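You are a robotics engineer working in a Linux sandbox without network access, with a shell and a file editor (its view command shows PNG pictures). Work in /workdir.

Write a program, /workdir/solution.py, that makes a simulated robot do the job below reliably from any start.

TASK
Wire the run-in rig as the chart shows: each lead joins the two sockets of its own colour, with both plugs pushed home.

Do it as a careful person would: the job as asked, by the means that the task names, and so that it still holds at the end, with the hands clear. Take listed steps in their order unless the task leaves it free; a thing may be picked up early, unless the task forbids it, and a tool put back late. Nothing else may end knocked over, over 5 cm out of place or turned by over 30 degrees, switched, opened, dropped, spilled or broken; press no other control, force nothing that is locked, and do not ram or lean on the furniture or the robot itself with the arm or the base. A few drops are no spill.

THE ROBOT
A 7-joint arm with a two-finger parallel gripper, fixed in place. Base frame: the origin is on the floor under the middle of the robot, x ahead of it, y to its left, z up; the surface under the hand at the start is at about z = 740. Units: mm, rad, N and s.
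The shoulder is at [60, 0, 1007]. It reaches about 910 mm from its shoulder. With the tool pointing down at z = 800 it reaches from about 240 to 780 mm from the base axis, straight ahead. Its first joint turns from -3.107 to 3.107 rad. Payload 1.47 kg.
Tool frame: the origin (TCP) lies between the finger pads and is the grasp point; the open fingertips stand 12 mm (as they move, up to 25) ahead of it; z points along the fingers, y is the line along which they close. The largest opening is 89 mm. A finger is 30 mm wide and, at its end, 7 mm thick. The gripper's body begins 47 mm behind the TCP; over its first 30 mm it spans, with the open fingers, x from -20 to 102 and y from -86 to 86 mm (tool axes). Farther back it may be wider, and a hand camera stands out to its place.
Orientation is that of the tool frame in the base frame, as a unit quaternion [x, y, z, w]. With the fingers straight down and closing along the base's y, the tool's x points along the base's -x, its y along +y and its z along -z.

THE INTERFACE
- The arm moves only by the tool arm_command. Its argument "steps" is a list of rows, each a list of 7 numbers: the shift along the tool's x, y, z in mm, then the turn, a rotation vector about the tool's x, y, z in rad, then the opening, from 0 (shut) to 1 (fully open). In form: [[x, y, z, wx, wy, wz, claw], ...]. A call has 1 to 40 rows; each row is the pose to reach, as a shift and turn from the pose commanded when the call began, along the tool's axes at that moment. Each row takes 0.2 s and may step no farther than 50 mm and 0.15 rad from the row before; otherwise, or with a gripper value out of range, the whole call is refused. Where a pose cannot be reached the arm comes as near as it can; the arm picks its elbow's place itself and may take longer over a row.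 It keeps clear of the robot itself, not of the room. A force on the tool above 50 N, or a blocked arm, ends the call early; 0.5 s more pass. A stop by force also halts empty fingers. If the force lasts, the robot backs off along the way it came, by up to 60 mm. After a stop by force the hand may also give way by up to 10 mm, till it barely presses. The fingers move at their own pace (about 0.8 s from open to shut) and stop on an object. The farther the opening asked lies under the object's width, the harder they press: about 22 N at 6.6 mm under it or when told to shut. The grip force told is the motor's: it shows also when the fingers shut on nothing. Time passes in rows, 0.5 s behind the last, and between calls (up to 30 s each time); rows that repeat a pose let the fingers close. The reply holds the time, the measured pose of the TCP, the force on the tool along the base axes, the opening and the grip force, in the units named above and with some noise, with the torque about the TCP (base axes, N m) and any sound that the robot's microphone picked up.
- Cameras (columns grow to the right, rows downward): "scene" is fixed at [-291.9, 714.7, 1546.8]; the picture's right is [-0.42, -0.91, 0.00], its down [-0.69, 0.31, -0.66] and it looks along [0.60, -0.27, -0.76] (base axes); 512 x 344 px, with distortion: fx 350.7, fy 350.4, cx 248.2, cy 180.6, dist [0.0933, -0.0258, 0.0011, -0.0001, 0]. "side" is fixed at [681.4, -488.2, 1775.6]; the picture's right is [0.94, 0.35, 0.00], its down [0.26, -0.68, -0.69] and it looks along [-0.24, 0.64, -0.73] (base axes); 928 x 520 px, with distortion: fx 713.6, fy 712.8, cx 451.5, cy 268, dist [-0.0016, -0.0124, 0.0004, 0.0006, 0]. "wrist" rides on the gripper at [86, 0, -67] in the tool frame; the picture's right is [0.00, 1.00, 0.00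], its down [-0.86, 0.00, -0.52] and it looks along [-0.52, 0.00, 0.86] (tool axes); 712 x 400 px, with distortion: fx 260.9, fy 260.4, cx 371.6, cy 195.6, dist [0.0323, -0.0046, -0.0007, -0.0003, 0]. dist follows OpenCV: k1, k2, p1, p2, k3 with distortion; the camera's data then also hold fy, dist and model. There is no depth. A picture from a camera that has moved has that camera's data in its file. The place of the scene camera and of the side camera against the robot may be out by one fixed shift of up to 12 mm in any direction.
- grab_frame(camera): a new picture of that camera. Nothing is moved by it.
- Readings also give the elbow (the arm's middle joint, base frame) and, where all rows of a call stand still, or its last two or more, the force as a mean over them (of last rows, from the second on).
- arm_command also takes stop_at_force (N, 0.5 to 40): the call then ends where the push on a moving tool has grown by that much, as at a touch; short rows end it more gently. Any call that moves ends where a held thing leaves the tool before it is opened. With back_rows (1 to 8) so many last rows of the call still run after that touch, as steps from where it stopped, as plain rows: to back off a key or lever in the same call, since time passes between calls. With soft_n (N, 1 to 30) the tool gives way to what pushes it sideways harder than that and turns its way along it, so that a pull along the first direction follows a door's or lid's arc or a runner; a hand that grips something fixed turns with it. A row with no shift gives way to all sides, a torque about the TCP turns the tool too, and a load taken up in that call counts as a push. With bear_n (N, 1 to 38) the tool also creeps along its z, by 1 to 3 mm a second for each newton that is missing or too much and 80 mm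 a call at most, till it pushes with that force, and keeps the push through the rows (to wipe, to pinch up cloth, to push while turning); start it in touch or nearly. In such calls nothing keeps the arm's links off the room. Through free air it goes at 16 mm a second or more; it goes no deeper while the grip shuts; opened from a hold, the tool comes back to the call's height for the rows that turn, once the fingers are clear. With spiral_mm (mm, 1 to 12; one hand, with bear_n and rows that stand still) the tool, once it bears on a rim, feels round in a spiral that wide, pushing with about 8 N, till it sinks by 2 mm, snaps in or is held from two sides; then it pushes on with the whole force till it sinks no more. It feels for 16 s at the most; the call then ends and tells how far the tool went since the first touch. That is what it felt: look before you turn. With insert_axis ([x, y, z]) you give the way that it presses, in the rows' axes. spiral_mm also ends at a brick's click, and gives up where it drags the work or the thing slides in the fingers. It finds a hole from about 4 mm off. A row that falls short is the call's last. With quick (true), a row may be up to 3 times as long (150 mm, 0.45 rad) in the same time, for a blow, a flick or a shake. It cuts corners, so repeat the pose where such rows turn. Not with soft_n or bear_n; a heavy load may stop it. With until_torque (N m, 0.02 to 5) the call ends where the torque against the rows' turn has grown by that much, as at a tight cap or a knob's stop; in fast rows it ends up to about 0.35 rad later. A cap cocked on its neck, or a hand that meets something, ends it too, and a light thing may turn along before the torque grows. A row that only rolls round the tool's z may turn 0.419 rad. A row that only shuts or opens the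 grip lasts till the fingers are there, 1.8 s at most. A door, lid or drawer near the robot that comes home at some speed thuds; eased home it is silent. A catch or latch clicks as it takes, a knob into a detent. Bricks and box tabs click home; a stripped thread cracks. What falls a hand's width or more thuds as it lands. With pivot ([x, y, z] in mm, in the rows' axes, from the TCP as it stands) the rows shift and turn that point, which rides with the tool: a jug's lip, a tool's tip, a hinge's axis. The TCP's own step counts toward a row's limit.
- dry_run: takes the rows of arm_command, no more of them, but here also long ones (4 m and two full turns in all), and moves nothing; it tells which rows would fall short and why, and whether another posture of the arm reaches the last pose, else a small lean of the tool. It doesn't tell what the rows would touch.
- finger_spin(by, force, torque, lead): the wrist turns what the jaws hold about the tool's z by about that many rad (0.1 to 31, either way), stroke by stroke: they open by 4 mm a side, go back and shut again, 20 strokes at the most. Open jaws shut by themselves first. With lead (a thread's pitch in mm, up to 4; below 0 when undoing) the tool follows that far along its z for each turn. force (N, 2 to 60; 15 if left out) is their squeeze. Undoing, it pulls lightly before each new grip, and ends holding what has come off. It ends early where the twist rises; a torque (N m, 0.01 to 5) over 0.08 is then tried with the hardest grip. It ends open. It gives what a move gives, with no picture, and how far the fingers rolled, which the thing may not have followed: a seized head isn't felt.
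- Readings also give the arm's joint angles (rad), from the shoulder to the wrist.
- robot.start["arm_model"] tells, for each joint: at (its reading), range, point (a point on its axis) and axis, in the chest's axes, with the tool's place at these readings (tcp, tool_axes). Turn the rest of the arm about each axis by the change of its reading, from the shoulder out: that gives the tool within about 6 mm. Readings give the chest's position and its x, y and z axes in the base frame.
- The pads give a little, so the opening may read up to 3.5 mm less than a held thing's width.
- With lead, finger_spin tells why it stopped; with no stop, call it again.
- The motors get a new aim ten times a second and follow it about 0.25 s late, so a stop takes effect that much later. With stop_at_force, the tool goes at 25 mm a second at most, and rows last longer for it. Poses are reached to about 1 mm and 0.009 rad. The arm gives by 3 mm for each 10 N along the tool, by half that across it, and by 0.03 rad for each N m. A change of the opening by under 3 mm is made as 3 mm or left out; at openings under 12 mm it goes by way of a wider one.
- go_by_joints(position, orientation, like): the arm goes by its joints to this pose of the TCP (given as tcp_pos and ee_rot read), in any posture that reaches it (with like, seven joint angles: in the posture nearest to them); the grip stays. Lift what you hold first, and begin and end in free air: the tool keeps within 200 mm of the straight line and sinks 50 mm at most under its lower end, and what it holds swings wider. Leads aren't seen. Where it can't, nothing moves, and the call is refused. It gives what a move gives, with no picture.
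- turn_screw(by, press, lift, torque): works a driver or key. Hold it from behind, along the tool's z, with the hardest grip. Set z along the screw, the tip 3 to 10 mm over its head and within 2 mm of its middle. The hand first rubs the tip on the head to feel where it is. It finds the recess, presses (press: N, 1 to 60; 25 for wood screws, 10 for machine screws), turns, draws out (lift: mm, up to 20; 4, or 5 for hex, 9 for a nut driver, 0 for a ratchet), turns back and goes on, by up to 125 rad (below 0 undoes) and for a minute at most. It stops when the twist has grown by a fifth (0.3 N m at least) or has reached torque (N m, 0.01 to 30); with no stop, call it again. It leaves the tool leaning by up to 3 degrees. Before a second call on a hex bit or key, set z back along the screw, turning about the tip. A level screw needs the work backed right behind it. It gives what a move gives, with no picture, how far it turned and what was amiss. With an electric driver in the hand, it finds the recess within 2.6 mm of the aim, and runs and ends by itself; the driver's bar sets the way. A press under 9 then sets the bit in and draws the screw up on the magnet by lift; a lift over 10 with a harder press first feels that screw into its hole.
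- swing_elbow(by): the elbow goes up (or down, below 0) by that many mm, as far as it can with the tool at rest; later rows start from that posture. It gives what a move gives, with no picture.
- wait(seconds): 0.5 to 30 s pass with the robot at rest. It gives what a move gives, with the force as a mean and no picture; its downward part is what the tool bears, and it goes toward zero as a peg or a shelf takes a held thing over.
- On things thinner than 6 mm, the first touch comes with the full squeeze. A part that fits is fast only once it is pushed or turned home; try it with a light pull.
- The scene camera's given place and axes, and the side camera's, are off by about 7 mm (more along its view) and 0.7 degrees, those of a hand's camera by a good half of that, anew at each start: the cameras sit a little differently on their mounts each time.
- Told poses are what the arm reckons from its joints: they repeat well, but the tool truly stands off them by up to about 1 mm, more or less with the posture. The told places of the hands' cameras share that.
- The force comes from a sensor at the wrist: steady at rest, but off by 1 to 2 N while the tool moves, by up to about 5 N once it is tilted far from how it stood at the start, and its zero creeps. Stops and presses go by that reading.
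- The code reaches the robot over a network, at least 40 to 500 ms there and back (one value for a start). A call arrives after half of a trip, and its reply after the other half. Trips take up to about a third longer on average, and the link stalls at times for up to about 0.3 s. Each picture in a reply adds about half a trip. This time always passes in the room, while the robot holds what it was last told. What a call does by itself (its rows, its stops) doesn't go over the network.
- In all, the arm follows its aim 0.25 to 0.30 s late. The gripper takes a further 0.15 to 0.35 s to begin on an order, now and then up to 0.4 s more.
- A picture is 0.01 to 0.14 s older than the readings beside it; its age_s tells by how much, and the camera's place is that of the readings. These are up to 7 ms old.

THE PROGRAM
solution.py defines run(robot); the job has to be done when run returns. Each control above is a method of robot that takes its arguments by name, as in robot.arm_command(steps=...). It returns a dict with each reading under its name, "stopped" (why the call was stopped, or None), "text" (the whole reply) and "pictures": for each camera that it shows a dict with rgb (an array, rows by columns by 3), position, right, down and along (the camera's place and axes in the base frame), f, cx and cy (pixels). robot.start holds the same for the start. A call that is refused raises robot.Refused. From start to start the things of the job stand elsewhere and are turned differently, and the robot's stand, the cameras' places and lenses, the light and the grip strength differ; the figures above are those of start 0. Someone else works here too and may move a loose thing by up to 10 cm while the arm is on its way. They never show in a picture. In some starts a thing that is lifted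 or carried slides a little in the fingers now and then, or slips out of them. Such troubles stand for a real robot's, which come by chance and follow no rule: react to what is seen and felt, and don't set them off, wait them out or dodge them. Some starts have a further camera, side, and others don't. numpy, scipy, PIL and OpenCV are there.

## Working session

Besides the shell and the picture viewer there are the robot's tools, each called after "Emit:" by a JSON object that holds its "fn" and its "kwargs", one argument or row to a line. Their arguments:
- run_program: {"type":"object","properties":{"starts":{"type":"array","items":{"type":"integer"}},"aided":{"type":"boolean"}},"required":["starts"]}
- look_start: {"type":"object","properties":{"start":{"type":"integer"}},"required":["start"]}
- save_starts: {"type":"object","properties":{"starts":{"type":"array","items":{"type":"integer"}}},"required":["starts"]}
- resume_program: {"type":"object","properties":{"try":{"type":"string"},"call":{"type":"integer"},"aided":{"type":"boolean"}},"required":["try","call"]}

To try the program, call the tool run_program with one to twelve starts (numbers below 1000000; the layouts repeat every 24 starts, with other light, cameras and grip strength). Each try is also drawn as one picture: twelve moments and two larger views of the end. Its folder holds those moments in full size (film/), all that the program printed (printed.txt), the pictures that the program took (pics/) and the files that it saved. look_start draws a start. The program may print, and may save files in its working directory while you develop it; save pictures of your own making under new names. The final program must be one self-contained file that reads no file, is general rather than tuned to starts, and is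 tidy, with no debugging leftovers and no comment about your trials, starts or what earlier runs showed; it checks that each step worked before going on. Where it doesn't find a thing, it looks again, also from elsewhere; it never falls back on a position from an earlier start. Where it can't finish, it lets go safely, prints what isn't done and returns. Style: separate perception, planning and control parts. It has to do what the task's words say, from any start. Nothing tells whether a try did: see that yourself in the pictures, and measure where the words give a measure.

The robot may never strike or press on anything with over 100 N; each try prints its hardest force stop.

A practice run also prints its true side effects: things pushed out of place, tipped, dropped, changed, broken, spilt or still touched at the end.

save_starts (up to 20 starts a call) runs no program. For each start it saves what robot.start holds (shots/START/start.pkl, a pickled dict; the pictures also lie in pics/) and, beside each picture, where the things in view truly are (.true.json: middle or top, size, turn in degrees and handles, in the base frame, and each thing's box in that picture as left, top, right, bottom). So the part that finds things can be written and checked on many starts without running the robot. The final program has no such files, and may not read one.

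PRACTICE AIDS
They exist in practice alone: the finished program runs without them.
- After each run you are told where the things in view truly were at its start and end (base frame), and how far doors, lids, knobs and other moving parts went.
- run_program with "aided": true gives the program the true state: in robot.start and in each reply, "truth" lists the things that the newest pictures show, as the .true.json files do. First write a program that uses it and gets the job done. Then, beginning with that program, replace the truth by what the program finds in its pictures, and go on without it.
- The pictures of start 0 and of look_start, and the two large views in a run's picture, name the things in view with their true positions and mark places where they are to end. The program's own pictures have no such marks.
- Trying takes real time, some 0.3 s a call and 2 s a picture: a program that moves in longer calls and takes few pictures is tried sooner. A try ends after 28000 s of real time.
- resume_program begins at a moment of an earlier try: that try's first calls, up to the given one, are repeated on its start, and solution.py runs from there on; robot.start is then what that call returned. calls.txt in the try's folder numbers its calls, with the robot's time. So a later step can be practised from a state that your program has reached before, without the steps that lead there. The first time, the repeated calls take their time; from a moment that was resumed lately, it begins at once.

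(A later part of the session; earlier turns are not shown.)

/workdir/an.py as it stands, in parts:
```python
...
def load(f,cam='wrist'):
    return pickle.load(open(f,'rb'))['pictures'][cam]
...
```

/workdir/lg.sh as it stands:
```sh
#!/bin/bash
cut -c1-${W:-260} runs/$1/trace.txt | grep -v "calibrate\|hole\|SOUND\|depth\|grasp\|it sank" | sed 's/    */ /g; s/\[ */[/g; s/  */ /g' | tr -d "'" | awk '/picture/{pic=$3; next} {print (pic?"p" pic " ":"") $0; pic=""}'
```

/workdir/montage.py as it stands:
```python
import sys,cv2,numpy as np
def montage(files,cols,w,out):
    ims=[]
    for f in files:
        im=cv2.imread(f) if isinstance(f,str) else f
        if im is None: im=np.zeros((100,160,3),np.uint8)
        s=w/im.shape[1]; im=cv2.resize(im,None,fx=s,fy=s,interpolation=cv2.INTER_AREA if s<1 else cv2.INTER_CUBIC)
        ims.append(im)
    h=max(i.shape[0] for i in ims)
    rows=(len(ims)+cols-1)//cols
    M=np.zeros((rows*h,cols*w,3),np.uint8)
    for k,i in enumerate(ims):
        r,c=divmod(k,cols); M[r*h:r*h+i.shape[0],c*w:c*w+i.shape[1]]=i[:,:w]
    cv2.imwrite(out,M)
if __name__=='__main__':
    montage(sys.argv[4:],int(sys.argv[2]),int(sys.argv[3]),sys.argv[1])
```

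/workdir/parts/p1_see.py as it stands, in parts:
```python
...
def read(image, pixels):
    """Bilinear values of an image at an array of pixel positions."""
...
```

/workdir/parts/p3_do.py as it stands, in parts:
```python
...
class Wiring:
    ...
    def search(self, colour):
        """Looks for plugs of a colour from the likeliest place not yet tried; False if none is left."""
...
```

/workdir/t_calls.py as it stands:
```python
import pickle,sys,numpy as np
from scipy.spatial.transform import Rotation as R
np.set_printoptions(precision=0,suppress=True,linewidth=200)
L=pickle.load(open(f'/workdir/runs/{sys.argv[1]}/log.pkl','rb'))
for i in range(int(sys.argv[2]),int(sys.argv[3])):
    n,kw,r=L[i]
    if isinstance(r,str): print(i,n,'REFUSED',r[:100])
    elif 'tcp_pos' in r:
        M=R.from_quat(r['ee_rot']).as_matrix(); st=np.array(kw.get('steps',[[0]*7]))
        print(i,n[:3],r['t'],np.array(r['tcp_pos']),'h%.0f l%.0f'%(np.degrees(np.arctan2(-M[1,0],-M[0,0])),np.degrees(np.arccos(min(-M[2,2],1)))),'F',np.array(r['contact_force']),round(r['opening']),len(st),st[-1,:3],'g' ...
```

```bash
cd /workdir && python3 - <<'E'
import pickle
L=pickle.load(open('runs/015_start80/log.pkl','rb'))
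for k in (266,267,268):
    print(k,L[k][2]['text'])
L=pickle.load(open('runs/015_start73/log.pkl','rb'))
for k in (124,127,132,138):
    print(k,L[k][2]['text'])
print(L[0][2]['arm_model'])
E
./lg.sh 015_start80 | sed -n '/^ 70[0-9]/,$p' | cut -c1-220 | head -70
```

```text
266 t: 721.8
tcp_pos: [373.9, 422.4, 771.0]
ee_rot: [-0.587, 0.809, 0.0, -0.001]
contact_force: [0.5, 0.5, -0.1]
moment: [-0.03, 0.05, -0.01]
opening: 27.0
grasp_force: 0.1
joint angles: [1.506, 0.574, -0.606, 1.993, 0.485, 0.723, 2.487]
elbow: [101.9, 193.0, 1229.9]
joints allow a turn about the tool's z of: [0.873, -6.283]
chest position: [0.0, 0.1, 1007.1]
chest axes: [[1.0, 0.0, 0.0], [0.0, 1.0, 0.0], [0.0, 0.0, 1.0]]
267 t: 723.1
tcp_pos: [378.2, 423.1, 778.1]
ee_rot: [-0.586, 0.81, 0.004, 0.002]
contact_force: [-2.1, 1.5, -0.1]
mean force: [2.06, 0.3, 4.11]
moment: [-0.13, -0.11, 0.0]
opening: 3.0
grasp_force: 27.5
joint angles: [1.499, 0.564, -0.611, 1.984, 0.483, 0.733, 2.484]
elbow: [104.0, 190.0, 1232.2]
joints allow a turn about the tool's z of: [0.873, -6.283]
chest position: [-0.1, 0.2, 1007.1]
chest axes: [[1.0, -0.0001, 0.0001], [0.0001, 1.0, -0.0001], [-0.0001, 0.0001, 1.0]]
stops so far: 1, the hardest at 96 N
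stopped in row 1: the force on the tool passed its limit at 96 N (the readings are from after the stop); the commanded pose is now the measured one
268 t: 724.9
tcp_pos: [383.1, 420.0, 778.4]
ee_rot: [-0.583, 0.813, 0.003, 0.0]
contact_force: [0.3, 0.4, -0.4]
mean force: [0.27, 0.39, -0.12]
moment: [-0.04, 0.05, -0.01]
opening: 26.2
grasp_force: 0.0
joint angles: [1.492, 0.565, -0.614, 1.979, 0.482, 0.74, 2.484]
elbow: [105.8, 189.9, 1230.9]
joints allow a turn about the tool's z of: [0.873, -6.283]
chest position: [0.0, 0.1, 1007.1]
chest axes: [[1.0, 0.0, 0.0], [0.0, 1.0, 0.0], [0.0, 0.0, 1.0]]
stops so far: 1, the hardest at 96 N
124 t: 357.6
tcp_pos: [182.1, 495.1, 840.7]
ee_rot: [-0.505, 0.863, 0.0, 0.001]
contact_force: [-0.1, 0.4, -0.1]
moment: [-0.05, -0.03, 0.01]
opening: 13.2
grasp_force: 27.9
joint angles: [2.203, 0.478, -0.944, 2.032, 0.504, 0.88, 3.06]
elbow: [-1.0, 156.1, 1253.1]
out of reach, approached as far as the arm can: row 10 (row 10: the arm would meet the robot's body; short by 12.0 mm and 0.14 rad)
joints allow a turn about the tool's z of: [0.0, -6.283]
chest position: [-0.0, 0.0, 1007.1]
chest axes: [[1.0, 0.0, 0.0], [0.0, 1.0, 0.0], [0.0, 0.0, 1.0]]
127 t: 366.4
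tcp_pos: [182.3, 495.0, 844.7]
ee_rot: [-0.505, 0.863, 0.0, 0.001]
contact_force: [-0.1, 0.3, 0.2]
moment: [-0.04, -0.02, 0.0]
opening: 23.9
grasp_force: 0.1
joint angles: [2.213, 0.473, -0.958, 2.03, 0.501, 0.89, 3.061]
elbow: [-1.7, 154.1, 1254.1]
out of reach, approached as far as the arm can: row 2 (row 2: the arm would meet the robot's body; short by 11.0 mm and 0.0 rad)
joints allow a turn about the tool's z of: [0.0, -6.283]
chest position: [-0.0, 0.0, 1007.1]
chest axes: [[1.0, 0.0, 0.0], [0.0, 1.0, 0.0], [0.0, 0.0, 1.0]]
132 t: 374.1
tcp_pos: [182.2, 495.0, 852.9]
ee_rot: [-0.505, 0.863, 0.0, 0.001]
contact_force: [-0.2, 0.5, 0.1]
moment: [-0.06, -0.04, 0.0]
opening: 34.0
grasp_force: 0.0
joint angles: [2.243, 0.471, -0.995, 2.023, 0.503, 0.913, 3.06]
elbow: [-3.9, 151.0, 1255.0]
out of reach, approached as far as the arm can: row 1 (row 1: the arm would meet the robot's body; short by 31.0 mm and 0.0 rad)
joints allow a turn about the tool's z of: [0.0, -6.283]
chest position: [-0.0, 0.0, 1007.1]
chest axes: [[1.0, 0.0, 0.0], [0.0, 1.0, 0.0], [0.0, 0.0, 1.0]]
138 t: 379.8
tcp_pos: [181.9, 494.9, 861.4]
ee_rot: [-0.505, 0.863, 0.0, 0.001]
contact_force: [-0.1, 0.2, 0.1]
moment: [-0.04, -0.03, 0.0]
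opening: 38.9
grasp_force: 0.0
joint angles: [2.271, 0.468, -1.03, 2.014, 0.501, 0.935, 3.061]
elbow: [-6.0, 148.0, 1256.0]
out of reach, approached as far as the arm can: row 1 (row 1: the arm would meet the robot's body; short by 31.0 mm and 0.0 rad)
joints allow a turn about the tool's z of: [0.0, -6.283]
chest position: [-0.0, 0.0, 1007.1]
chest axes: [[1.0, 0.0, 0.0], [0.0, 1.0, 0.0], [0.0, 0.0, 1.0]]
{'at': [1.17251, -0.67998, -0.65467, 2.18602, -0.3934, 1.52908, -2.49076], 'range': [[-3.05433, 3.05433], [-2.02458, 2.05949], [-3.05433, 3.05433], [-0.05236, 3.15905], [-3.05433, 3.05433], [-1.65806, 3.10669], [-3.05433, 3.05433]], 'point': [[60.0, 0.0, 0.0], [60.0, 0.0, 0.0], [-11.4, -169.8, 227.8], [30.6, -152.4, 254.0], [323.1, 33.4, 311.3], [323.1, 33.4, 311.3], [383.5, 79.4, 214.4]], 'axis': [[0.0, 0.0, 1.0], [-0.9217, 0.3878, 0.0], [-0.2438, -0.5795, 0.7776], [-0.5475, 0.7441, 0.3829], [0.7945, 0.6059, -0.0415], [-0.6064, 0.7951, -0.0001], [0.0002, 0.0, -1.0]], 'slides': [False, False, False, False, False, False, False], 'tcp': [383.5, 79.5, 64.6], 'tool_axes': [[-1.0, -0.0007, -0.0002], [-0.0007, 1.0, 0.0], [0.0002, 0.0, -1.0]]}
 707.8 gap 4 -0.3
 707.8 MOVE (green, [-84.8 74.3 7.8] h28, 0.86, 8) []
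 707.8 pick (body, set 8, 26.0, 5.3, lean 0, direct, , 7.0 7.0 7.0, [0. 2.8])
p52  716.5 loose *gre [-86. 73.2 6.5] h27 0.59 ; kept 0
 716.5 pick (body, set 22, 26.0, 5.3, lean 0, direct, , 4.0 6.5 6.5, [0. 2.8])
 723.1 STOP call 267 stopped in row 1: the force on the tool passed its limit at 96 N (the readings are from after the stop); the commanded pose is now the measured one [-2.1, 1.5, -0.1] 3.0
 723.1 shut 3.0
p53  730.5 loose *gre [-76.6 67.8 6.7] h16 0.91 ; kept 0
 730.5 SETBACK missed a green plug
 730.5 MOVE (green, [-76.6 67.8 6.7] h16, 0.91, 8) []
 730.5 pick (cord, set 70, 26.0, 0.8, lean 0, STAGE, , 0.0 6.4 6.4, [-0. 3.])
p54  739.2 loose *gre [-76.7 68. 6.6] h17 0.94 ; kept 0
 739.2 pick (cord, set 70, 26.0, 0.8, lean 0, STAGE, , 0.0 6.4 6.4, [-0.1 3. ])
 746.0 shut 3.0
 746.0 set down [-160. 20. 6.5] h65
p55  763.8 loose *gre [-162.8 20.4 6.8] h89 0.82 ; kept 0
 763.8 MOVE (green, [-162.8 20.4 6.8] h89, 0.82, 8) []
 763.8 pick (body, set 8, 26.0, 5.3, lean 0, direct, , 1.0 1.0 1.0, [0. 1.6])
p56  773.1 loose *gre [-162.1 21.6 6.9] h88 0.92 ; kept 0
 773.1 pick (body, set 8, 26.0, 5.3, lean 0, direct, , 1.0 1.0 1.0, [0. 1.7])
 780.7 shut 13.3
p57  795.9 pin [0. -0. -0.3] pitch -0.4
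 805.5 SPIRAL
p58  812.7 loose ; kept 0
 812.7 gap 8 0.1
 812.7 MOVE None []
p59  815.0 gap 8 -0.2
 815.0 gap 9 0.5
 815.0 gap 7 0.1
p60  822.0 gap 4 0.0
 822.0 gap 5 0.3
 822.0 gap 6 -0.2
p61  829.2 gap 2 0.1
 829.2 gap 3 0.4
p62  836.3 gap 0 0.2
 836.3 gap 1 0.3
```

```bash
cd /workdir && cat t_raw.py; cat lg.sh; grep -n "picture" runs/015_start80/trace.txt | sed -n 40,56p
```

```text
import sys,glob,cv2
from montage import montage
fs=sorted(glob.glob(f'runs/{sys.argv[1]}/pics/*_wrist.png')); ims=[]
for k in sys.argv[2].split(','):
    im=cv2.imread(fs[int(k)]); cv2.putText(im,k,(8,28),0,1,(255,0,255),2); ims.append(im)
montage(ims,int(sys.argv[3]),int(sys.argv[4]),'/workdir/tmp/m.png')
#!/bin/bash
cut -c1-${W:-260} runs/$1/trace.txt | grep -v "calibrate\|hole\|SOUND\|depth\|grasp\|it sank" | sed 's/    */ /g; s/\[ */[/g; s/  */ /g' | tr -d "'" | awk '/picture/{pic=$3; next} {print (pic?"p" pic " ":"") $0; pic=""}'
195: 549.8    picture 40 call 198
199: 564.6    picture 41 call 204
205: 582.9    picture 42 call 209
210: 602.6    picture 43 call 215
219: 619.9    picture 44 call 225
224: 629.1    picture 45 call 228
231: 648.0    picture 46 call 237
235: 653.5    picture 47 call 239
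239: 668.2    picture 48 call 245
244: 679.8    picture 49 call 248
249: 696.0    picture 50 call 254
255: 707.8    picture 51 call 261
260: 716.5    picture 52 call 264
265: 730.5    picture 53 call 271
270: 739.2    picture 54 call 274
276: 763.8    picture 55 call 282
280: 773.1    picture 56 call 285
```

```bash
cd /workdir && python3 t_raw.py 015_start80 52,53 1 1424
```

```text
(no output)
```

View /workdir/tmp/m.png

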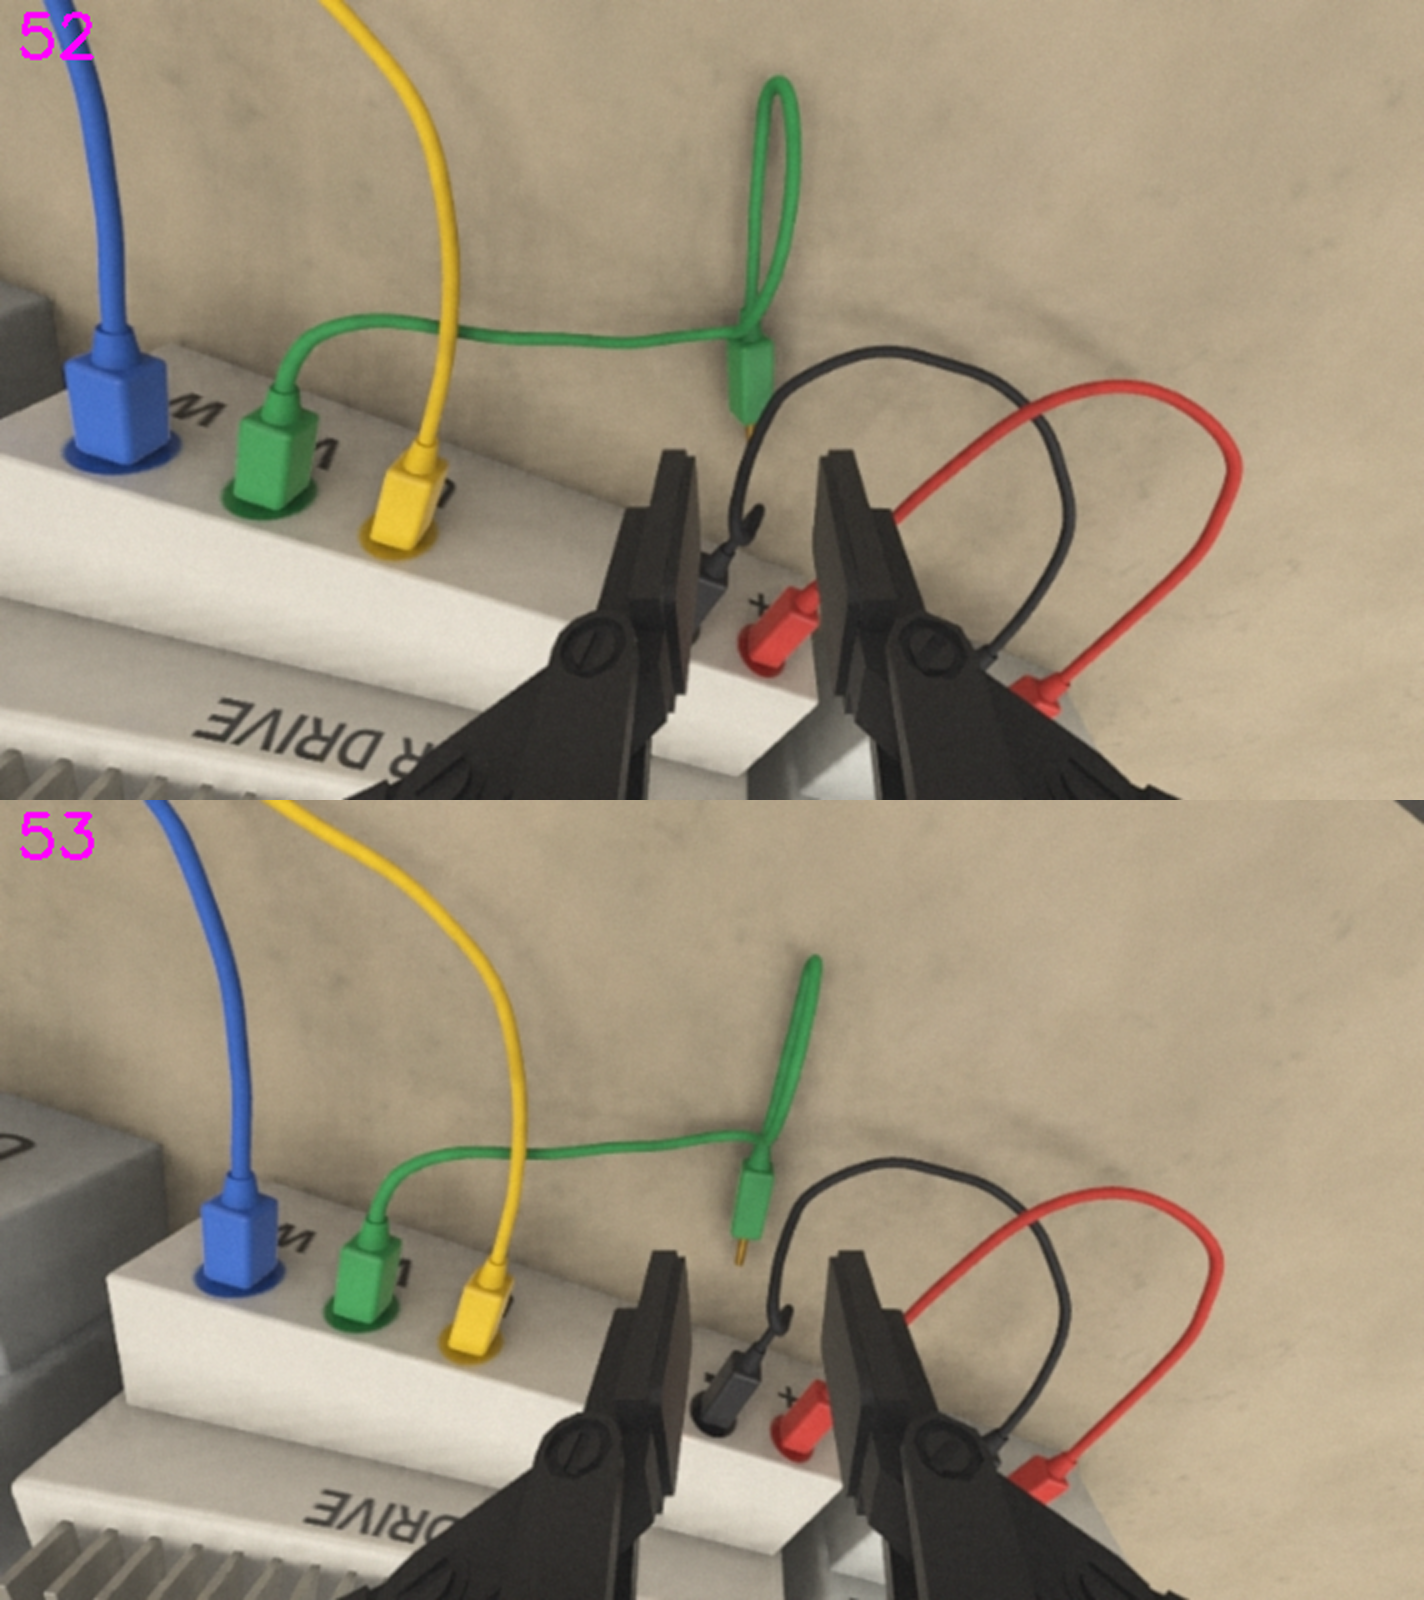

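```bash
cd /workdir && W=200 ./lg.sh 015_start82 | grep -v " gap \| pin " | sed -n '1,200p' | cut -c1-170 | awk 'NR>20' | head -130
```

```text
 162.8 pick (body, set 8, 26.0, 1.5, lean 0, direct, , 0.0 0.0 0.0, [0. 2.8])
p13  175.9 loose *gre [-74.2 -124.5 6.8] h1 0.99 ; kept 7
 175.9 pick (body, set 8, 26.0, 1.5, lean 0, direct, , 1.9 1.9 1.9, [0. 2.8])
 183.9 shut 12.8
 207.0 SPIRAL
p15  215.2 loose ; kept 7
 215.2 MOVE (yellow, [-42.7 -46.1 6.9] h-5, 0.99, 7) []
 215.2 pick (body, set 8, 26.0, 1.5, lean 0, direct, , 0.0 0.0 0.0, [-0.1 3. ])
p16  226.7 loose *yel [-31.7 69.4 7.1] h-6 0.99 | *yel [-40.8 -46.6 6.7] h-5 0.62 ; kept 5
 226.7 pick (cord, set 110, 26.0, 0.8, lean 0, STAGE, , 0.0 7.2 7.9, [-0.7 3. ])
p17  237.8 loose *yel [-39.2 -46.1 6.7] h-3 0.75 | *yel [-29.8 70.2 6.6] h-5 0.74 ; kept 5
 237.8 pick (cord, set 110, 26.0, 0.8, lean 0, STAGE, , 0.0 7.2 7.5, [-0.8 3. ])
 246.6 shut 3.2
 246.6 set down [-120. -20. 6.5] h0
p18  261.7 loose *bla [-63.4 244. 6.6] h-24 0.97 | *yel [-118.3 57.8 6.5] h-9 0.99 | *yel [-121.1 -29.5 6.6] h-6 0.99 | *blu [-91.5 -302.3 6.7] h4 0.99 ; kept 3
 261.7 MOVE (blue, [-91.5 -302.3 6.7] h4, 0.99, 6) []
 261.7 pick (body, set 8, 26.0, 1.5, lean 0, direct, , 0.0 0.0 0.0, [0. 2.4])
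p19  273.8 loose *blu [-92.4 -301.1 7. ] h4 1.00 ; kept 6
 273.8 pick (body, set 8, 26.0, 1.5, lean 0, direct, , 0.0 0.0 0.0, [0. 2.4])
 281.7 shut 13.3
 294.5 SHORT call 91
 296.5 set down [-180. -140. 6.5] h0
 307.9 STOP call 94 force [0.0, -0.2, 1.3] 12.8
p20  314.2 loose *yel [-119.5 57.3 6.8] h-9 0.99 | *yel [-122. -29.4 6.8] h-6 0.99 | *blu [-177.2 -142.8 7. ] h47 0.90 ; kept 4
 314.2 MOVE (yellow, [-122. -29.4 6.8] h-6, 0.99, 7) []
 314.2 pick (body, set 8, 26.0, 1.5, lean 0, direct, , 0.5 0.5 0.5, [-0.2 3. ])
p21  332.2 loose *yel [-119.9 57.2 7.1] h-9 0.99 | *yel [-121.8 -29.4 7. ] h-5 0.98 ; kept 5
 332.2 pick (body, set 8, 26.0, 1.5, lean 0, direct, , 0.5 0.5 0.6, [-0.2 3. ])
 341.3 shut 13.3
p23  368.7 loose ; kept 6
 368.7 MOVE (yellow, [-119.9 57.2 7.1] h-9, 0.74, 4) []
 368.7 pick (body, set 8, 26.0, 1.5, lean 0, direct, , 0.0 0.0 0.3, [-0.7 3. ])
p24  378.5 loose *yel [-112.8 55.5 7.3] h61 0.99 ; kept 5
 378.5 pick (body, set 8, 26.0, 1.5, lean 0, direct, , 0.0 0.0 0.5, [-0. 2.1])
p25  392.1 loose *yel [-111.9 56.1 6.7] h62 0.99 ; kept 5
 392.1 pick (body, set 8, 26.0, 1.5, lean 0, direct, , 0.0 0.0 0.0, [-0. 2.1])
 399.7 shut 13.3
p27  423.7 loose ; kept 5
 423.7 MOVE (black, [-112.9 135.4 6.8] h-24, 0.99, 3) []
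 423.7 pick (body, set 8, 26.0, 1.5, lean 0, direct, , 0.0 0.0 0.5, [0. -2.5])
 440.2 by joints [1.157, 0.002, -0.155, 2.075, -0.002, 1.059, -2.505]
p28  442.2 loose *bla [-113.6 135.4 7. ] h-24 0.99 | *bla [-67.5 241.5 7. ] h-24 0.96 ; kept 3
 442.2 pick (body, set 8, 26.0, 1.5, lean 0, direct, , 0.0 0.0 0.0, [0. -2.5])
 450.2 shut 13.3
p30  473.8 loose *bla [-62.2 243.5 7. ] h18 0.85 ; kept 3
 473.8 MOVE (black, [-62.2 243.5 7. ] h18, 0.85, 1) []
 473.8 pick (body, set 8, 26.0, 1.5, lean 0, direct, , 0.0 0.0 0.0, [0.1 -3. ])
p31  485.1 loose *bla [-61.8 243.7 7. ] h19 0.99 ; kept 3
 485.1 pick (body, set 8, 26.0, 1.5, lean 0, direct, , 0.0 0.0 0.0, [0.2 -3. ])
 496.3 shut 13.3
p33  519.0 loose *red [20.4 347.7 6.5] h-11 0.74 ; kept 2
 519.0 MOVE (red, [20.4 347.7 6.5] h-11, 0.74, 2) []
 519.0 pick (body, set 15, 26.0, 1.5, lean 22, direct, , 0.0 2.8 2.9, [-0.3 -2.2])
p34  529.9 loose *red [19.5 347.4 6.9] h-10 0.99 | *red [39.2 461.6 6.9] h-11 0.98 ; kept 1
 529.9 pick (body, set 15, 26.0, 1.5, lean 22, direct, , 0.0 2.8 2.9, [-0.3 -2.2])
 538.2 shut 13.3
p36  570.2 loose ; kept 2
 570.2 MOVE (red, [39.2 461.6 6.9] h-11, 0.73, 0) []
 570.2 pick (body, set 8, 26.0, 1.5, lean 12, direct, , 0.0 0.0 1.1, [-0.1 -2.2])
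p37  581.3 loose ; kept 2
 581.3 SETBACK a red plug is not where it was seen
 588.3 SHORT call 186
 591.5 SHORT call 188
p38  596.4 loose *red [-59.5 346.4 6.6] h48 0.98 ; kept 1
 596.4 search red True
 596.4 MOVE (red, [-59.5 346.4 6.6] h48, 0.98, 0) []
 596.4 pick (body, set 8, 26.0, 1.5, lean 0, direct, , 0.0 0.0 0.3, [0.8 -3. ])
p39  603.0 loose *red [-59.9 346.7 6.9] h48 0.99 ; kept 1
 603.0 pick (body, set 8, 26.0, 1.5, lean 0, direct, , 0.0 0.0 0.3, [0.8 -3. ])
 611.8 shut 13.3
p41  637.1 loose ; kept 1
 637.1 MOVE (blue, [-177.2 -142.8 7. ] h47, 0.90, 6) []
 637.1 pick (body, set 8, 26.0, 5.3, lean 0, direct, , 2.4 2.4 2.9, [-0. 1.9])
 650.9 by joints [0.237, -0.098, 0.099, 2.185, 0.012, 1.054, 1.862]
p42  653.0 loose *blu [-176.5 -140. 6.6] h44 0.89 ; kept 0
 653.0 pick (body, set 8, 26.0, 5.3, lean 0, direct, , 2.4 2.4 2.4, [-0. 1.9])
 661.2 shut 18.3
p43  667.5 loose *blu [-176.8 -140.8 6.9] h45 0.89 ; kept 0
 667.5 SETBACK missed a blue plug
 667.5 MOVE (blue, [-176.8 -140.8 6.9] h45, 0.89, 6) []
 667.5 pick (body, set 22, 26.0, 5.3, lean 0, direct, , 1.7 4.2 4.2, [-0. 1.9])
p44  671.5 loose *blu [-176.4 -140.2 6.7] h45 0.88 ; kept 0
 671.5 pick (body, set 8, 26.0, 5.3, lean 0, direct, , 5.8 5.8 5.8, [-0. 1.9])
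 679.6 shut 18.3
p45  686.0 loose *blu [-176.8 -140.8 6.8] h46 0.89 ; kept 0
 686.0 SETBACK missed a blue plug
 686.0 MOVE (blue, [-176.8 -140.8 6.8] h46, 0.89, 6) []
 686.0 pick (body, set 22, 26.0, 5.3, lean 0, direct, , 1.5 4.0 4.0, [-0. 1.9])
p46  690.1 loose *blu [-176.4 -140.3 6.7] h46 0.88 ; kept 0
 690.1 pick (body, set 8, 26.0, 5.3, lean 0, direct, , 8.8 8.8 8.8, [-0. 1.9])
 699.4 shut 18.3
p47  705.8 loose *blu [-176.7 -140.8 6.7] h48 0.90 ; kept 0
 705.8 SETBACK missed a blue plug
 705.8 MOVE (blue, [-176.7 -140.8 6.7] h48, 0.90, 6) []
 705.8 pick (body, set 22, 26.0, 5.3, lean 0, direct, , 2.8 5.3 5.3, [-0. 1.8])
p48  709.6 loose *blu [-176.5 -140.1 6.6] h48 0.88 ; kept 0
 709.6 pick (end, set 8, 26.0, 5.3, lean 0, STAGE, back, 2.2 8.2 9.2, [-0. -1.3])
 723.7 by joints [0.435, -0.103, -0.086, 2.192, -0.012, 1.049, -1.258]
p49  725.8 loose *blu [-180.3 -141.8 8.5] h48 0.91 ; kept 0
 725.8 pick (body, set 15, 26.0, 5.3, lean 0, direct, , 1.4 2.3 4.8, [-0. 1.9])
 738.8 by joints [0.23, -0.117, 0.091, 2.204, 0.014, 1.054, 1.838]
p50  740.9 loose *blu [-176.2 -140.2 6.8] h48 0.88 ; kept 0
 740.9 pick (body, set 22, 26.0, 5.3, lean 0, direct, , 4.5 7.0 7.0, [-0. 1.8])
 749.3 shut 18.0
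p51  755.6 loose *blu [-176.2 -140.1 6.6] h49 0.88 ; kept 0
 755.6 SETBACK missed a blue plug
 755.6 MOVE (blue, [-176.2 -140.1 6.6] h49, 0.88, 6) []
 755.6 pick (end, set 8, 26.0, 5.3, lean 0, STAGE, back, 1.9 7.9 8.4, [-0. -1.3])
 768.3 by joints [0.431, -0.101, -0.082, 2.189, -0.009, 1.052, -1.286]
p52  770.4 loose *blu [-180.5 -142.4 8. ] h49 0.64 ; kept 0
 770.4 pick (body, set 15, 26.0, 5.3, lean 0, direct, , 5.1 6.0 7.0, [-0. 1.8])
 783.0 by joints [0.227, -0.115, 0.089, 2.203, 0.016, 1.052, 1.812]
p53  785.1 loose *blu [-177.1 -140.8 6.6] h49 0.54 ; kept 0
 785.1 pick (body, set 22, 26.0, 5.3, lean 0, direct, , 4.9 7.4 7.4, [-0. 1.8])
 793.1 shut 18.3
p54  799.5 loose *blu [-175.8 -139.7 6.6] h51 0.89 ; kept 0
 799.5 SETBACK missed a blue plug
 799.5 MOVE (blue, [-175.8 -139.7 6.6] h51, 0.89, 6) []
 799.5 pick (end, set 15, 26.0, 5.3, lean 0, STAGE, back, 1.8 7.8 8.3, [-0. -1.3])
 812.1 by joints [0.422, -0.103, -0.087, 2.19, -0.012, 1.054, -1.337]
p55  814.2 loose *blu [-180. -141.8 8.1] h51 0.62 ; kept 0
 814.2 pick (end, set 22, 26.0, 5.3, lean 0, STAGE, back, 1.0 7.0 7.0, [-0. -1.4])
 822.3 shut 18.3
p56  828.6 loose *blu [-180.7 -140.5 8.1] h53 0.66 ; kept 0
 828.6 SETBACK missed a blue plug
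 828.6 MOVE (blue, [-180.7 -140.5 8.1] h53, 0.66, 6) []
 828.6 pick (end, set 8, 26.0, 5.3, lean 0, STAGE, back, 1.5 7.5 7.5, [-0. -1.4])
p57  832.5 loose *blu [-181.4 -141.6 7.7] h53 0.59 ; kept 0
 832.5 pick (end, set 8, 26.0, 5.3, lean 0, STAGE, back, 1.7 7.7 7.7, [-0. -1.4])
 841.0 shut 18.3
```

```bash
cd /workdir && python3 t_raw.py 015_start82 42,49,61,70 2 712; W=200 ./lg.sh 015_start82 | tail -32 | cut -c1-170; python3 t_calls.py 015_start82 86 96
```

```text
p69 1019.1 loose *blu [-159.8 -234.5 6.9] h47 0.98 ; kept 0
1019.1 MOVE (blue, [-159.8 -234.5 6.9] h47, 0.98, 6) []
1019.1 pick (body, set 8, 26.0, 1.5, lean 0, direct, , 0.0 0.0 0.0, [0. 1.7])
p70 1028.8 loose *blu [-159.3 -233.8 7. ] h47 0.99 ; kept 0
1028.8 pick (body, set 8, 26.0, 1.5, lean 0, direct, , 1.1 1.1 1.1, [0. 1.7])
1036.9 shut 17.7
1049.0 SHORT call 351
1050.9 set down [-200. -220. 6.5] h0
p71 1073.4 loose *blu [-177.9 -211.1 6.7] h42 0.93 ; kept 0
1073.4 MOVE (blue, [-177.9 -211.1 6.7] h42, 0.93, 6) []
1073.4 pick (body, set 8, 26.0, 5.3, lean 0, direct, , 2.1 2.1 2.1, [-0. 1.8])
p72 1082.8 loose *blu [-178.3 -211. 7. ] h41 0.64 ; kept 0
1082.8 pick (body, set 8, 26.0, 5.3, lean 0, direct, , 1.8 1.8 1.8, [-0. 1.9])
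1090.9 shut 13.3
1102.7 SHORT call 365
1104.5 set down [-140. -260. 6.5] h0
1121.1 STOP call 368 force [-0.5, 0.1, 1.0] 12.8
p73 1127.5 loose *blu [-140.9 -251.2 6.9] h48 0.98 ; kept 0
1127.5 MOVE (blue, [-140.9 -251.2 6.9] h48, 0.98, 6) []
1127.5 pick (body, set 8, 26.0, 1.5, lean 0, direct, , 0.1 0.1 0.1, [0. 1.7])
p74 1137.1 loose *blu [-140.8 -250.6 7.2] h47 0.99 ; kept 0
1137.1 pick (body, set 8, 26.0, 5.3, lean 0, direct, , 1.0 1.0 1.0, [0. 1.7])
1145.1 shut 13.9
1157.3 SHORT call 379
1159.2 set down [-180. -200. 6.5] h0
1174.0 STOP call 382 force [-0.6, 0.0, 0.8] 13.3
p75 1180.3 loose *blu [-175.2 -197.3 6.8] h31 0.87 ; kept 0
1180.3 MOVE (blue, [-175.2 -197.3 6.8] h31, 0.87, 6) []
1180.3 pick (body, set 8, 26.0, 5.3, lean 0, direct, , 2.5 2.5 2.5, [-0. 2.1])
p76 1189.8 loose *blu [-175.4 -197.3 7.1] h30 0.65 ; kept 0
1189.8 pick (body, set 8, 26.0, 5.3, lean 0, direct, , 1.2 1.2 1.2, [-0. 2.1])
1197.5 shut 13.9
87 arm 276.4 [636.  96. 817.] h49 l0 F [ 0. -0.  0.] 27 2 [ 1.  1. 20.] g None J [2.6, -0.7, -2.3, 1.7, -0.6, 1.0, 2.8]  
88 arm 279.4 [636.  94. 766.] h49 l0 F [-0. -0.  0.] 27 8 [ 0. -0. 50.] g 5 J [2.7, -0.8, -2.4, 1.7, -0.7, 0.9, 2.9]  
89 arm 281.7 [636.  94. 767.] h49 l0 F [-0. -0.  0.] 13 4 [0. 0. 0.] g None J [2.7, -0.8, -2.4, 1.7, -0.7, 0.9, 2.9]  
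90 arm 285.9 [633.  92. 841.] h49 l0 F [ 0. -0.  0.] 13 5 [  4.   0. -73.] g 7 J [2.6, -0.7, -2.3, 1.7, -0.6, 1.0, 2.8]  
91 arm 294.5 [524. 251. 841.] h46 l0 F [ 0. -0.  0.] 13 6 [-57. 215.  34.] g 7 J [3.1, -0.4, -2.5, 2.0, -0.3, 0.9, 3.1]  SHORT
92 arm 296.5 [507. 233. 839.] h46 l0 F [-0. -0.  0.] 13 1 [25.  0.  1.] g 7 J [3.0, -0.4, -2.4, 2.1, -0.3, 0.8, 3.0]  
93 arm 303.8 [461. 147. 840.] h46 l0 F [ 0. -0.  0.] 13 4 [ 94. -28.  -0.] g 7 J [2.6, -0.1, -2.3, 2.4, -0.1, 0.7, 2.8]  
94 arm 307.9 [462. 147. 769.] h46 l0 F [ 0. -0.  1.] 13 2 [ 0.  0. 73.] g 4 J [2.8, -0.3, -2.4, 2.4, -0.4, 0.5, 3.0] stopped in row 2: the force on the tool changed by as much a 
95 arm 309.9 [461. 147. 769.] h46 l0 F [-0. -0.  1.] 24 4 [0. 0. 0.] g None J [2.8, -0.3, -2.4, 2.4, -0.4, 0.5, 3.0]  
```

View /workdir/tmp/m.png

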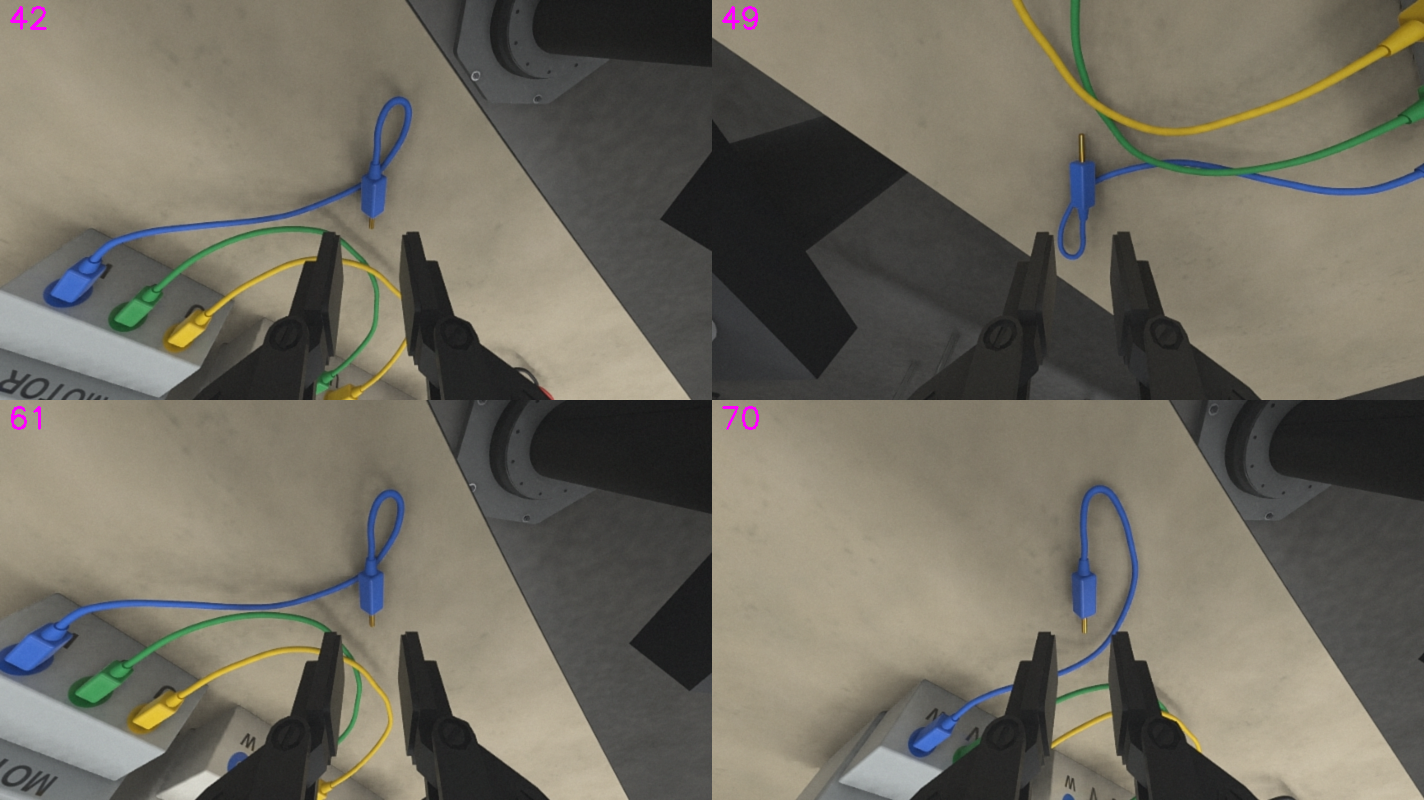

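```bash
cd /workdir && cat > t_short.py <<'E'
import pickle,glob,re,sys,numpy as np,collections
np.set_printoptions(precision=2,suppress=True,linewidth=200)
for d in sorted(glob.glob('runs/*')):
    if d.split('/')[1][:3] < sys.argv[1]: continue
    try: L=pickle.load(open(d+'/log.pkl','rb'))
    except Exception: continue
    last=None; n=0
    for k,(name,kw,r) in enumerate(L):
        if isinstance(r,dict) and 'out of reach' in r.get('text',''):
            m=re.search(r'out of reach.*',r['text']).group(0)
            why=re.search(r'\((.*)\)',m).group(1)
            key=tuple(np.round(np.array(r['tcp_pos'][:2])/20))
            if key!=last: print(d[5:],k,np.round(r['tcp_pos']),np.array(r['joint angles']),'elb',np.round(r['elbow']),why[:110])
            last=key
E
python3 t_short.py 009 | cut -c1-250
```

```text
011_start24 47 [318. 409. 832.] [ 2.13  0.59 -1.21  2.13  0.72  0.92  3.06] elb [   5.  178. 1239.] row 2: the arm would meet the robot's body; short by 15.0 mm and 0.017 rad
011_start25 171 [166. 502. 840.] [ 2.2   0.47 -0.9   2.02  0.48  0.87  3.06] elb [  -1.  155. 1254.] row 10: the arm would meet the robot's body; short by 5.0 mm and 0.087 rad
012_start49 134 [176. 484. 839.] [ 2.25  0.45 -0.97  2.08  0.49  0.86  3.06] elb [  -3.  147. 1258.] row 10: the arm would meet the robot's body; short by 11.0 mm and 0.157 rad
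015_start73 124 [182. 495. 841.] [ 2.2   0.48 -0.94  2.03  0.5   0.88  3.06] elb [  -1.  156. 1253.] row 10: the arm would meet the robot's body; short by 12.0 mm and 0.14 rad
015_start76 114 [755. -18. 955.] [ 0.    1.04 -0.11  0.49  0.1   1.61  2.35] elb [ 339.   -5. 1109.] row 7: the arm is stretched; short by 16.0 mm and 0.0 rad
015_start76 221 [ 70. 750. 954.] [ 1.51  1.15  0.33  0.37 -0.36  1.44 -2.86] elb [  60.  288. 1082.] row 2: the arm is stretched; short by 15.0 mm and 0.0 rad
015_start76 225 [ 70. 750. 954.] [ 1.51  1.15  0.37  0.37 -0.4   1.44 -2.85] elb [  60.  288. 1082.] row 2: the arm is stretched; short by 15.0 mm and 0.0 rad
015_start77 78 [754. 137. 955.] [ 0.27  1.19 -0.84  0.29  0.87  1.71  2.  ] elb [ 345.   38. 1083.] row 15: the arm is stretched; short by 35.0 mm and 0.035 rad
015_start77 81 [762.  96. 955.] [ 0.13  1.14 -0.21  0.32  0.29  1.64  1.98] elb [ 347.   28. 1082.] row 2: the arm is stretched; short by 22.0 mm and 0.0 rad
015_start77 228 [346. 301. 789.] [ 2.15  0.6  -1.31  2.4   0.88  0.78  2.99] elb [   6.  175. 1241.] row 13: the arm would meet the robot's body; short by 10.0 mm and 0.07 rad
015_start77 234 [373. 309. 884.] [ 2.27  0.57 -1.6   2.24  0.68  1.03  3.07] elb [  -1.  154. 1254.] row 1: the arm would meet the robot's body; short by 4.0 mm and 0.0 rad
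015_start78 115 [773.  75. 955.] [ 0.12  1.12 -0.2   0.38  0.24  1.58  2.44] elb [ 345.   25. 1089.] row 8: the arm is stretched; short by 11.0 mm and 0.0 rad
015_start78 118 [774.  62. 954.] [0.06 1.11 0.   0.38 0.06 1.57 2.45] elb [ 345.   18. 1089.] row 1: the arm is stretched; short by 8.0 mm and 0.0 rad
015_start82 91 [524. 251. 841.] [ 3.06 -0.42 -2.51  1.97 -0.32  0.85  3.06] elb [ 221.   17. 1257.] row 5: joint 1, 7 at its end (1 is at the shoulder); short by 29.0 mm and 0.017 rad
015_start82 186 [188. 725. 945.] [ 1.46  1.14 -0.08  0.38 -0.09  1.48 -2.29] elb [  95.  286. 1082.] row 3: the arm is stretched; short by 10.0 mm and 0.0 rad
015_start82 337 [508. 260. 841.] [ 3.06 -0.39 -2.49  2.02 -0.31  0.83  3.05] elb [ 212.   19. 1262.] row 4: joint 1, 7 at its end (1 is at the shoulder); short by 17.0 mm and 0.035 rad
015_start82 351 [512. 263. 840.] [ 3.06 -0.41 -2.48  1.99 -0.33  0.85  3.06] elb [ 218.   19. 1259.] row 7: joint 1, 7 at its end (1 is at the shoulder); short by 14.0 mm and 0.052 rad
015_start82 365 [509. 264. 840.] [ 3.06 -0.41 -2.48  2.   -0.32  0.84  3.06] elb [ 216.   19. 1260.] row 6: joint 1, 7 at its end (1 is at the shoulder); short by 12.0 mm and 0.052 rad
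015_start82 379 [513. 264. 841.] [ 3.05 -0.42 -2.48  1.98 -0.33  0.85  3.06] elb [ 219.   19. 1258.] row 7: joint 1, 7 at its end (1 is at the shoulder); short by 13.0 mm and 0.052 rad
```

```bash
cd /workdir && cat > t_grasps.py <<'E'
import glob,re,sys,collections
rows=[]
for d in sorted(glob.glob('runs/*')):
    if d.split('/')[1][:3] < sys.argv[1]: continue
    try: T=open(d+'/trace.txt').read().splitlines()
    except Exception: continue
    pick=None; pic=0
    for i,l in enumerate(T):
        if 'picture' in l and 'call' in l: pic=l.split()[2]
        if ' pick (' in l: pick=l.split('pick')[1].replace("'","")
        m=re.search(r'shut ([\d.]+)',l)
        if m and pick:
            nxt=[]
            for x in T[i+1:i+25]:
                if 'MOVE' in x: break
                for key in ('SETBACK','SPIRAL','STOP','NO PIN','NO BODY','set down'):
                    if key in x: nxt.append(x.split('SETBACK')[1].strip()[:12] if key=='SETBACK' else key)
            p=pick.strip(' (').split(',')
            rows.append((d[5:],pic,p[0],p[1].strip(),p[3].strip(),p[5].strip(),float(m.group(1)),nxt)); pick=None
c=collections.Counter((r[2],r[3] if r[2]!='cord' else '',r[4],'ok' if 11.5<r[6]<14.5 else 'thin' if r[6]<11.5 else 'wide') for r in rows)
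for k in sorted(c): print(k,c[k])
for r in rows:
    if r[2]!='cord' and not 11.5<r[6]<14.5 and r[0]!='015_start82': print(r)
print([ (r[6],r[7]) for r in rows if r[2]=='cord'])
E
python3 t_grasps.py 008 | cut -c1-1800
```

```text
('body', 'set 15', '1.5', 'ok') 54
('body', 'set 15', '5.3', 'ok') 4
('body', 'set 15', '5.3', 'thin') 1
('body', 'set 22', '1.5', 'ok') 8
('body', 'set 22', '5.3', 'thin') 2
('body', 'set 22', '5.3', 'wide') 3
('body', 'set 8', '1.5', 'ok') 167
('body', 'set 8', '1.5', 'wide') 1
('body', 'set 8', '5.3', 'ok') 48
('body', 'set 8', '5.3', 'thin') 1
('body', 'set 8', '5.3', 'wide') 4
('cord', '', '0.8', 'thin') 32
('end', 'set 22', '5.3', 'wide') 1
('end', 'set 5', '1.5', 'ok') 2
('end', 'set 5', '5.3', 'wide') 1
('end', 'set 8', '5.3', 'wide') 1
('011_start24', '40', 'body', 'set 22', '5.3', 'direct', 2.5, ['missed a red'])
('015_start80', '40', 'body', 'set 15', '5.3', 'direct', 0.0, ['missed a gre'])
('015_start80', '47', 'body', 'set 8', '5.3', 'direct', 3.0, ['missed a gre'])
('015_start80', '52', 'body', 'set 22', '5.3', 'direct', 3.0, ['missed a gre'])
[(3.1, ['set down']), (2.7, ['set down']), (3.6, ['set down']), (3.1, ['set down']), (3.6, ['set down']), (2.6, ['set down', 'STOP']), (2.9, ['set down', 'STOP', 'STOP']), (2.9, ['set down']), (2.9, ['set down']), (3.7, ['set down']), (3.2, ['set down']), (3.2, ['set down']), (2.8, ['set down', 'STOP']), (4.4, ['set down', 'STOP']), (3.2, ['set down', 'STOP']), (2.8, ['set down']), (3.3, ['set down']), (0.0, ['missed a bla']), (3.5, ['set down', 'STOP']), (3.3, ['set down', 'STOP', 'STOP']), (2.9, ['set down', 'STOP']), (3.1, ['set down', 'STOP']), (2.7, ['set down', 'STOP']), (3.1, ['set down', 'STOP', 'STOP']), (3.2, ['set down']), (2.4, ['set down', 'a plug slipp']), (2.7, ['set down']),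 (2.7, ['set down', 'STOP']), (3.0, ['set down']), (2.6, ['set down']), (3.2, ['set down']), (3.2, ['set down'])]
```

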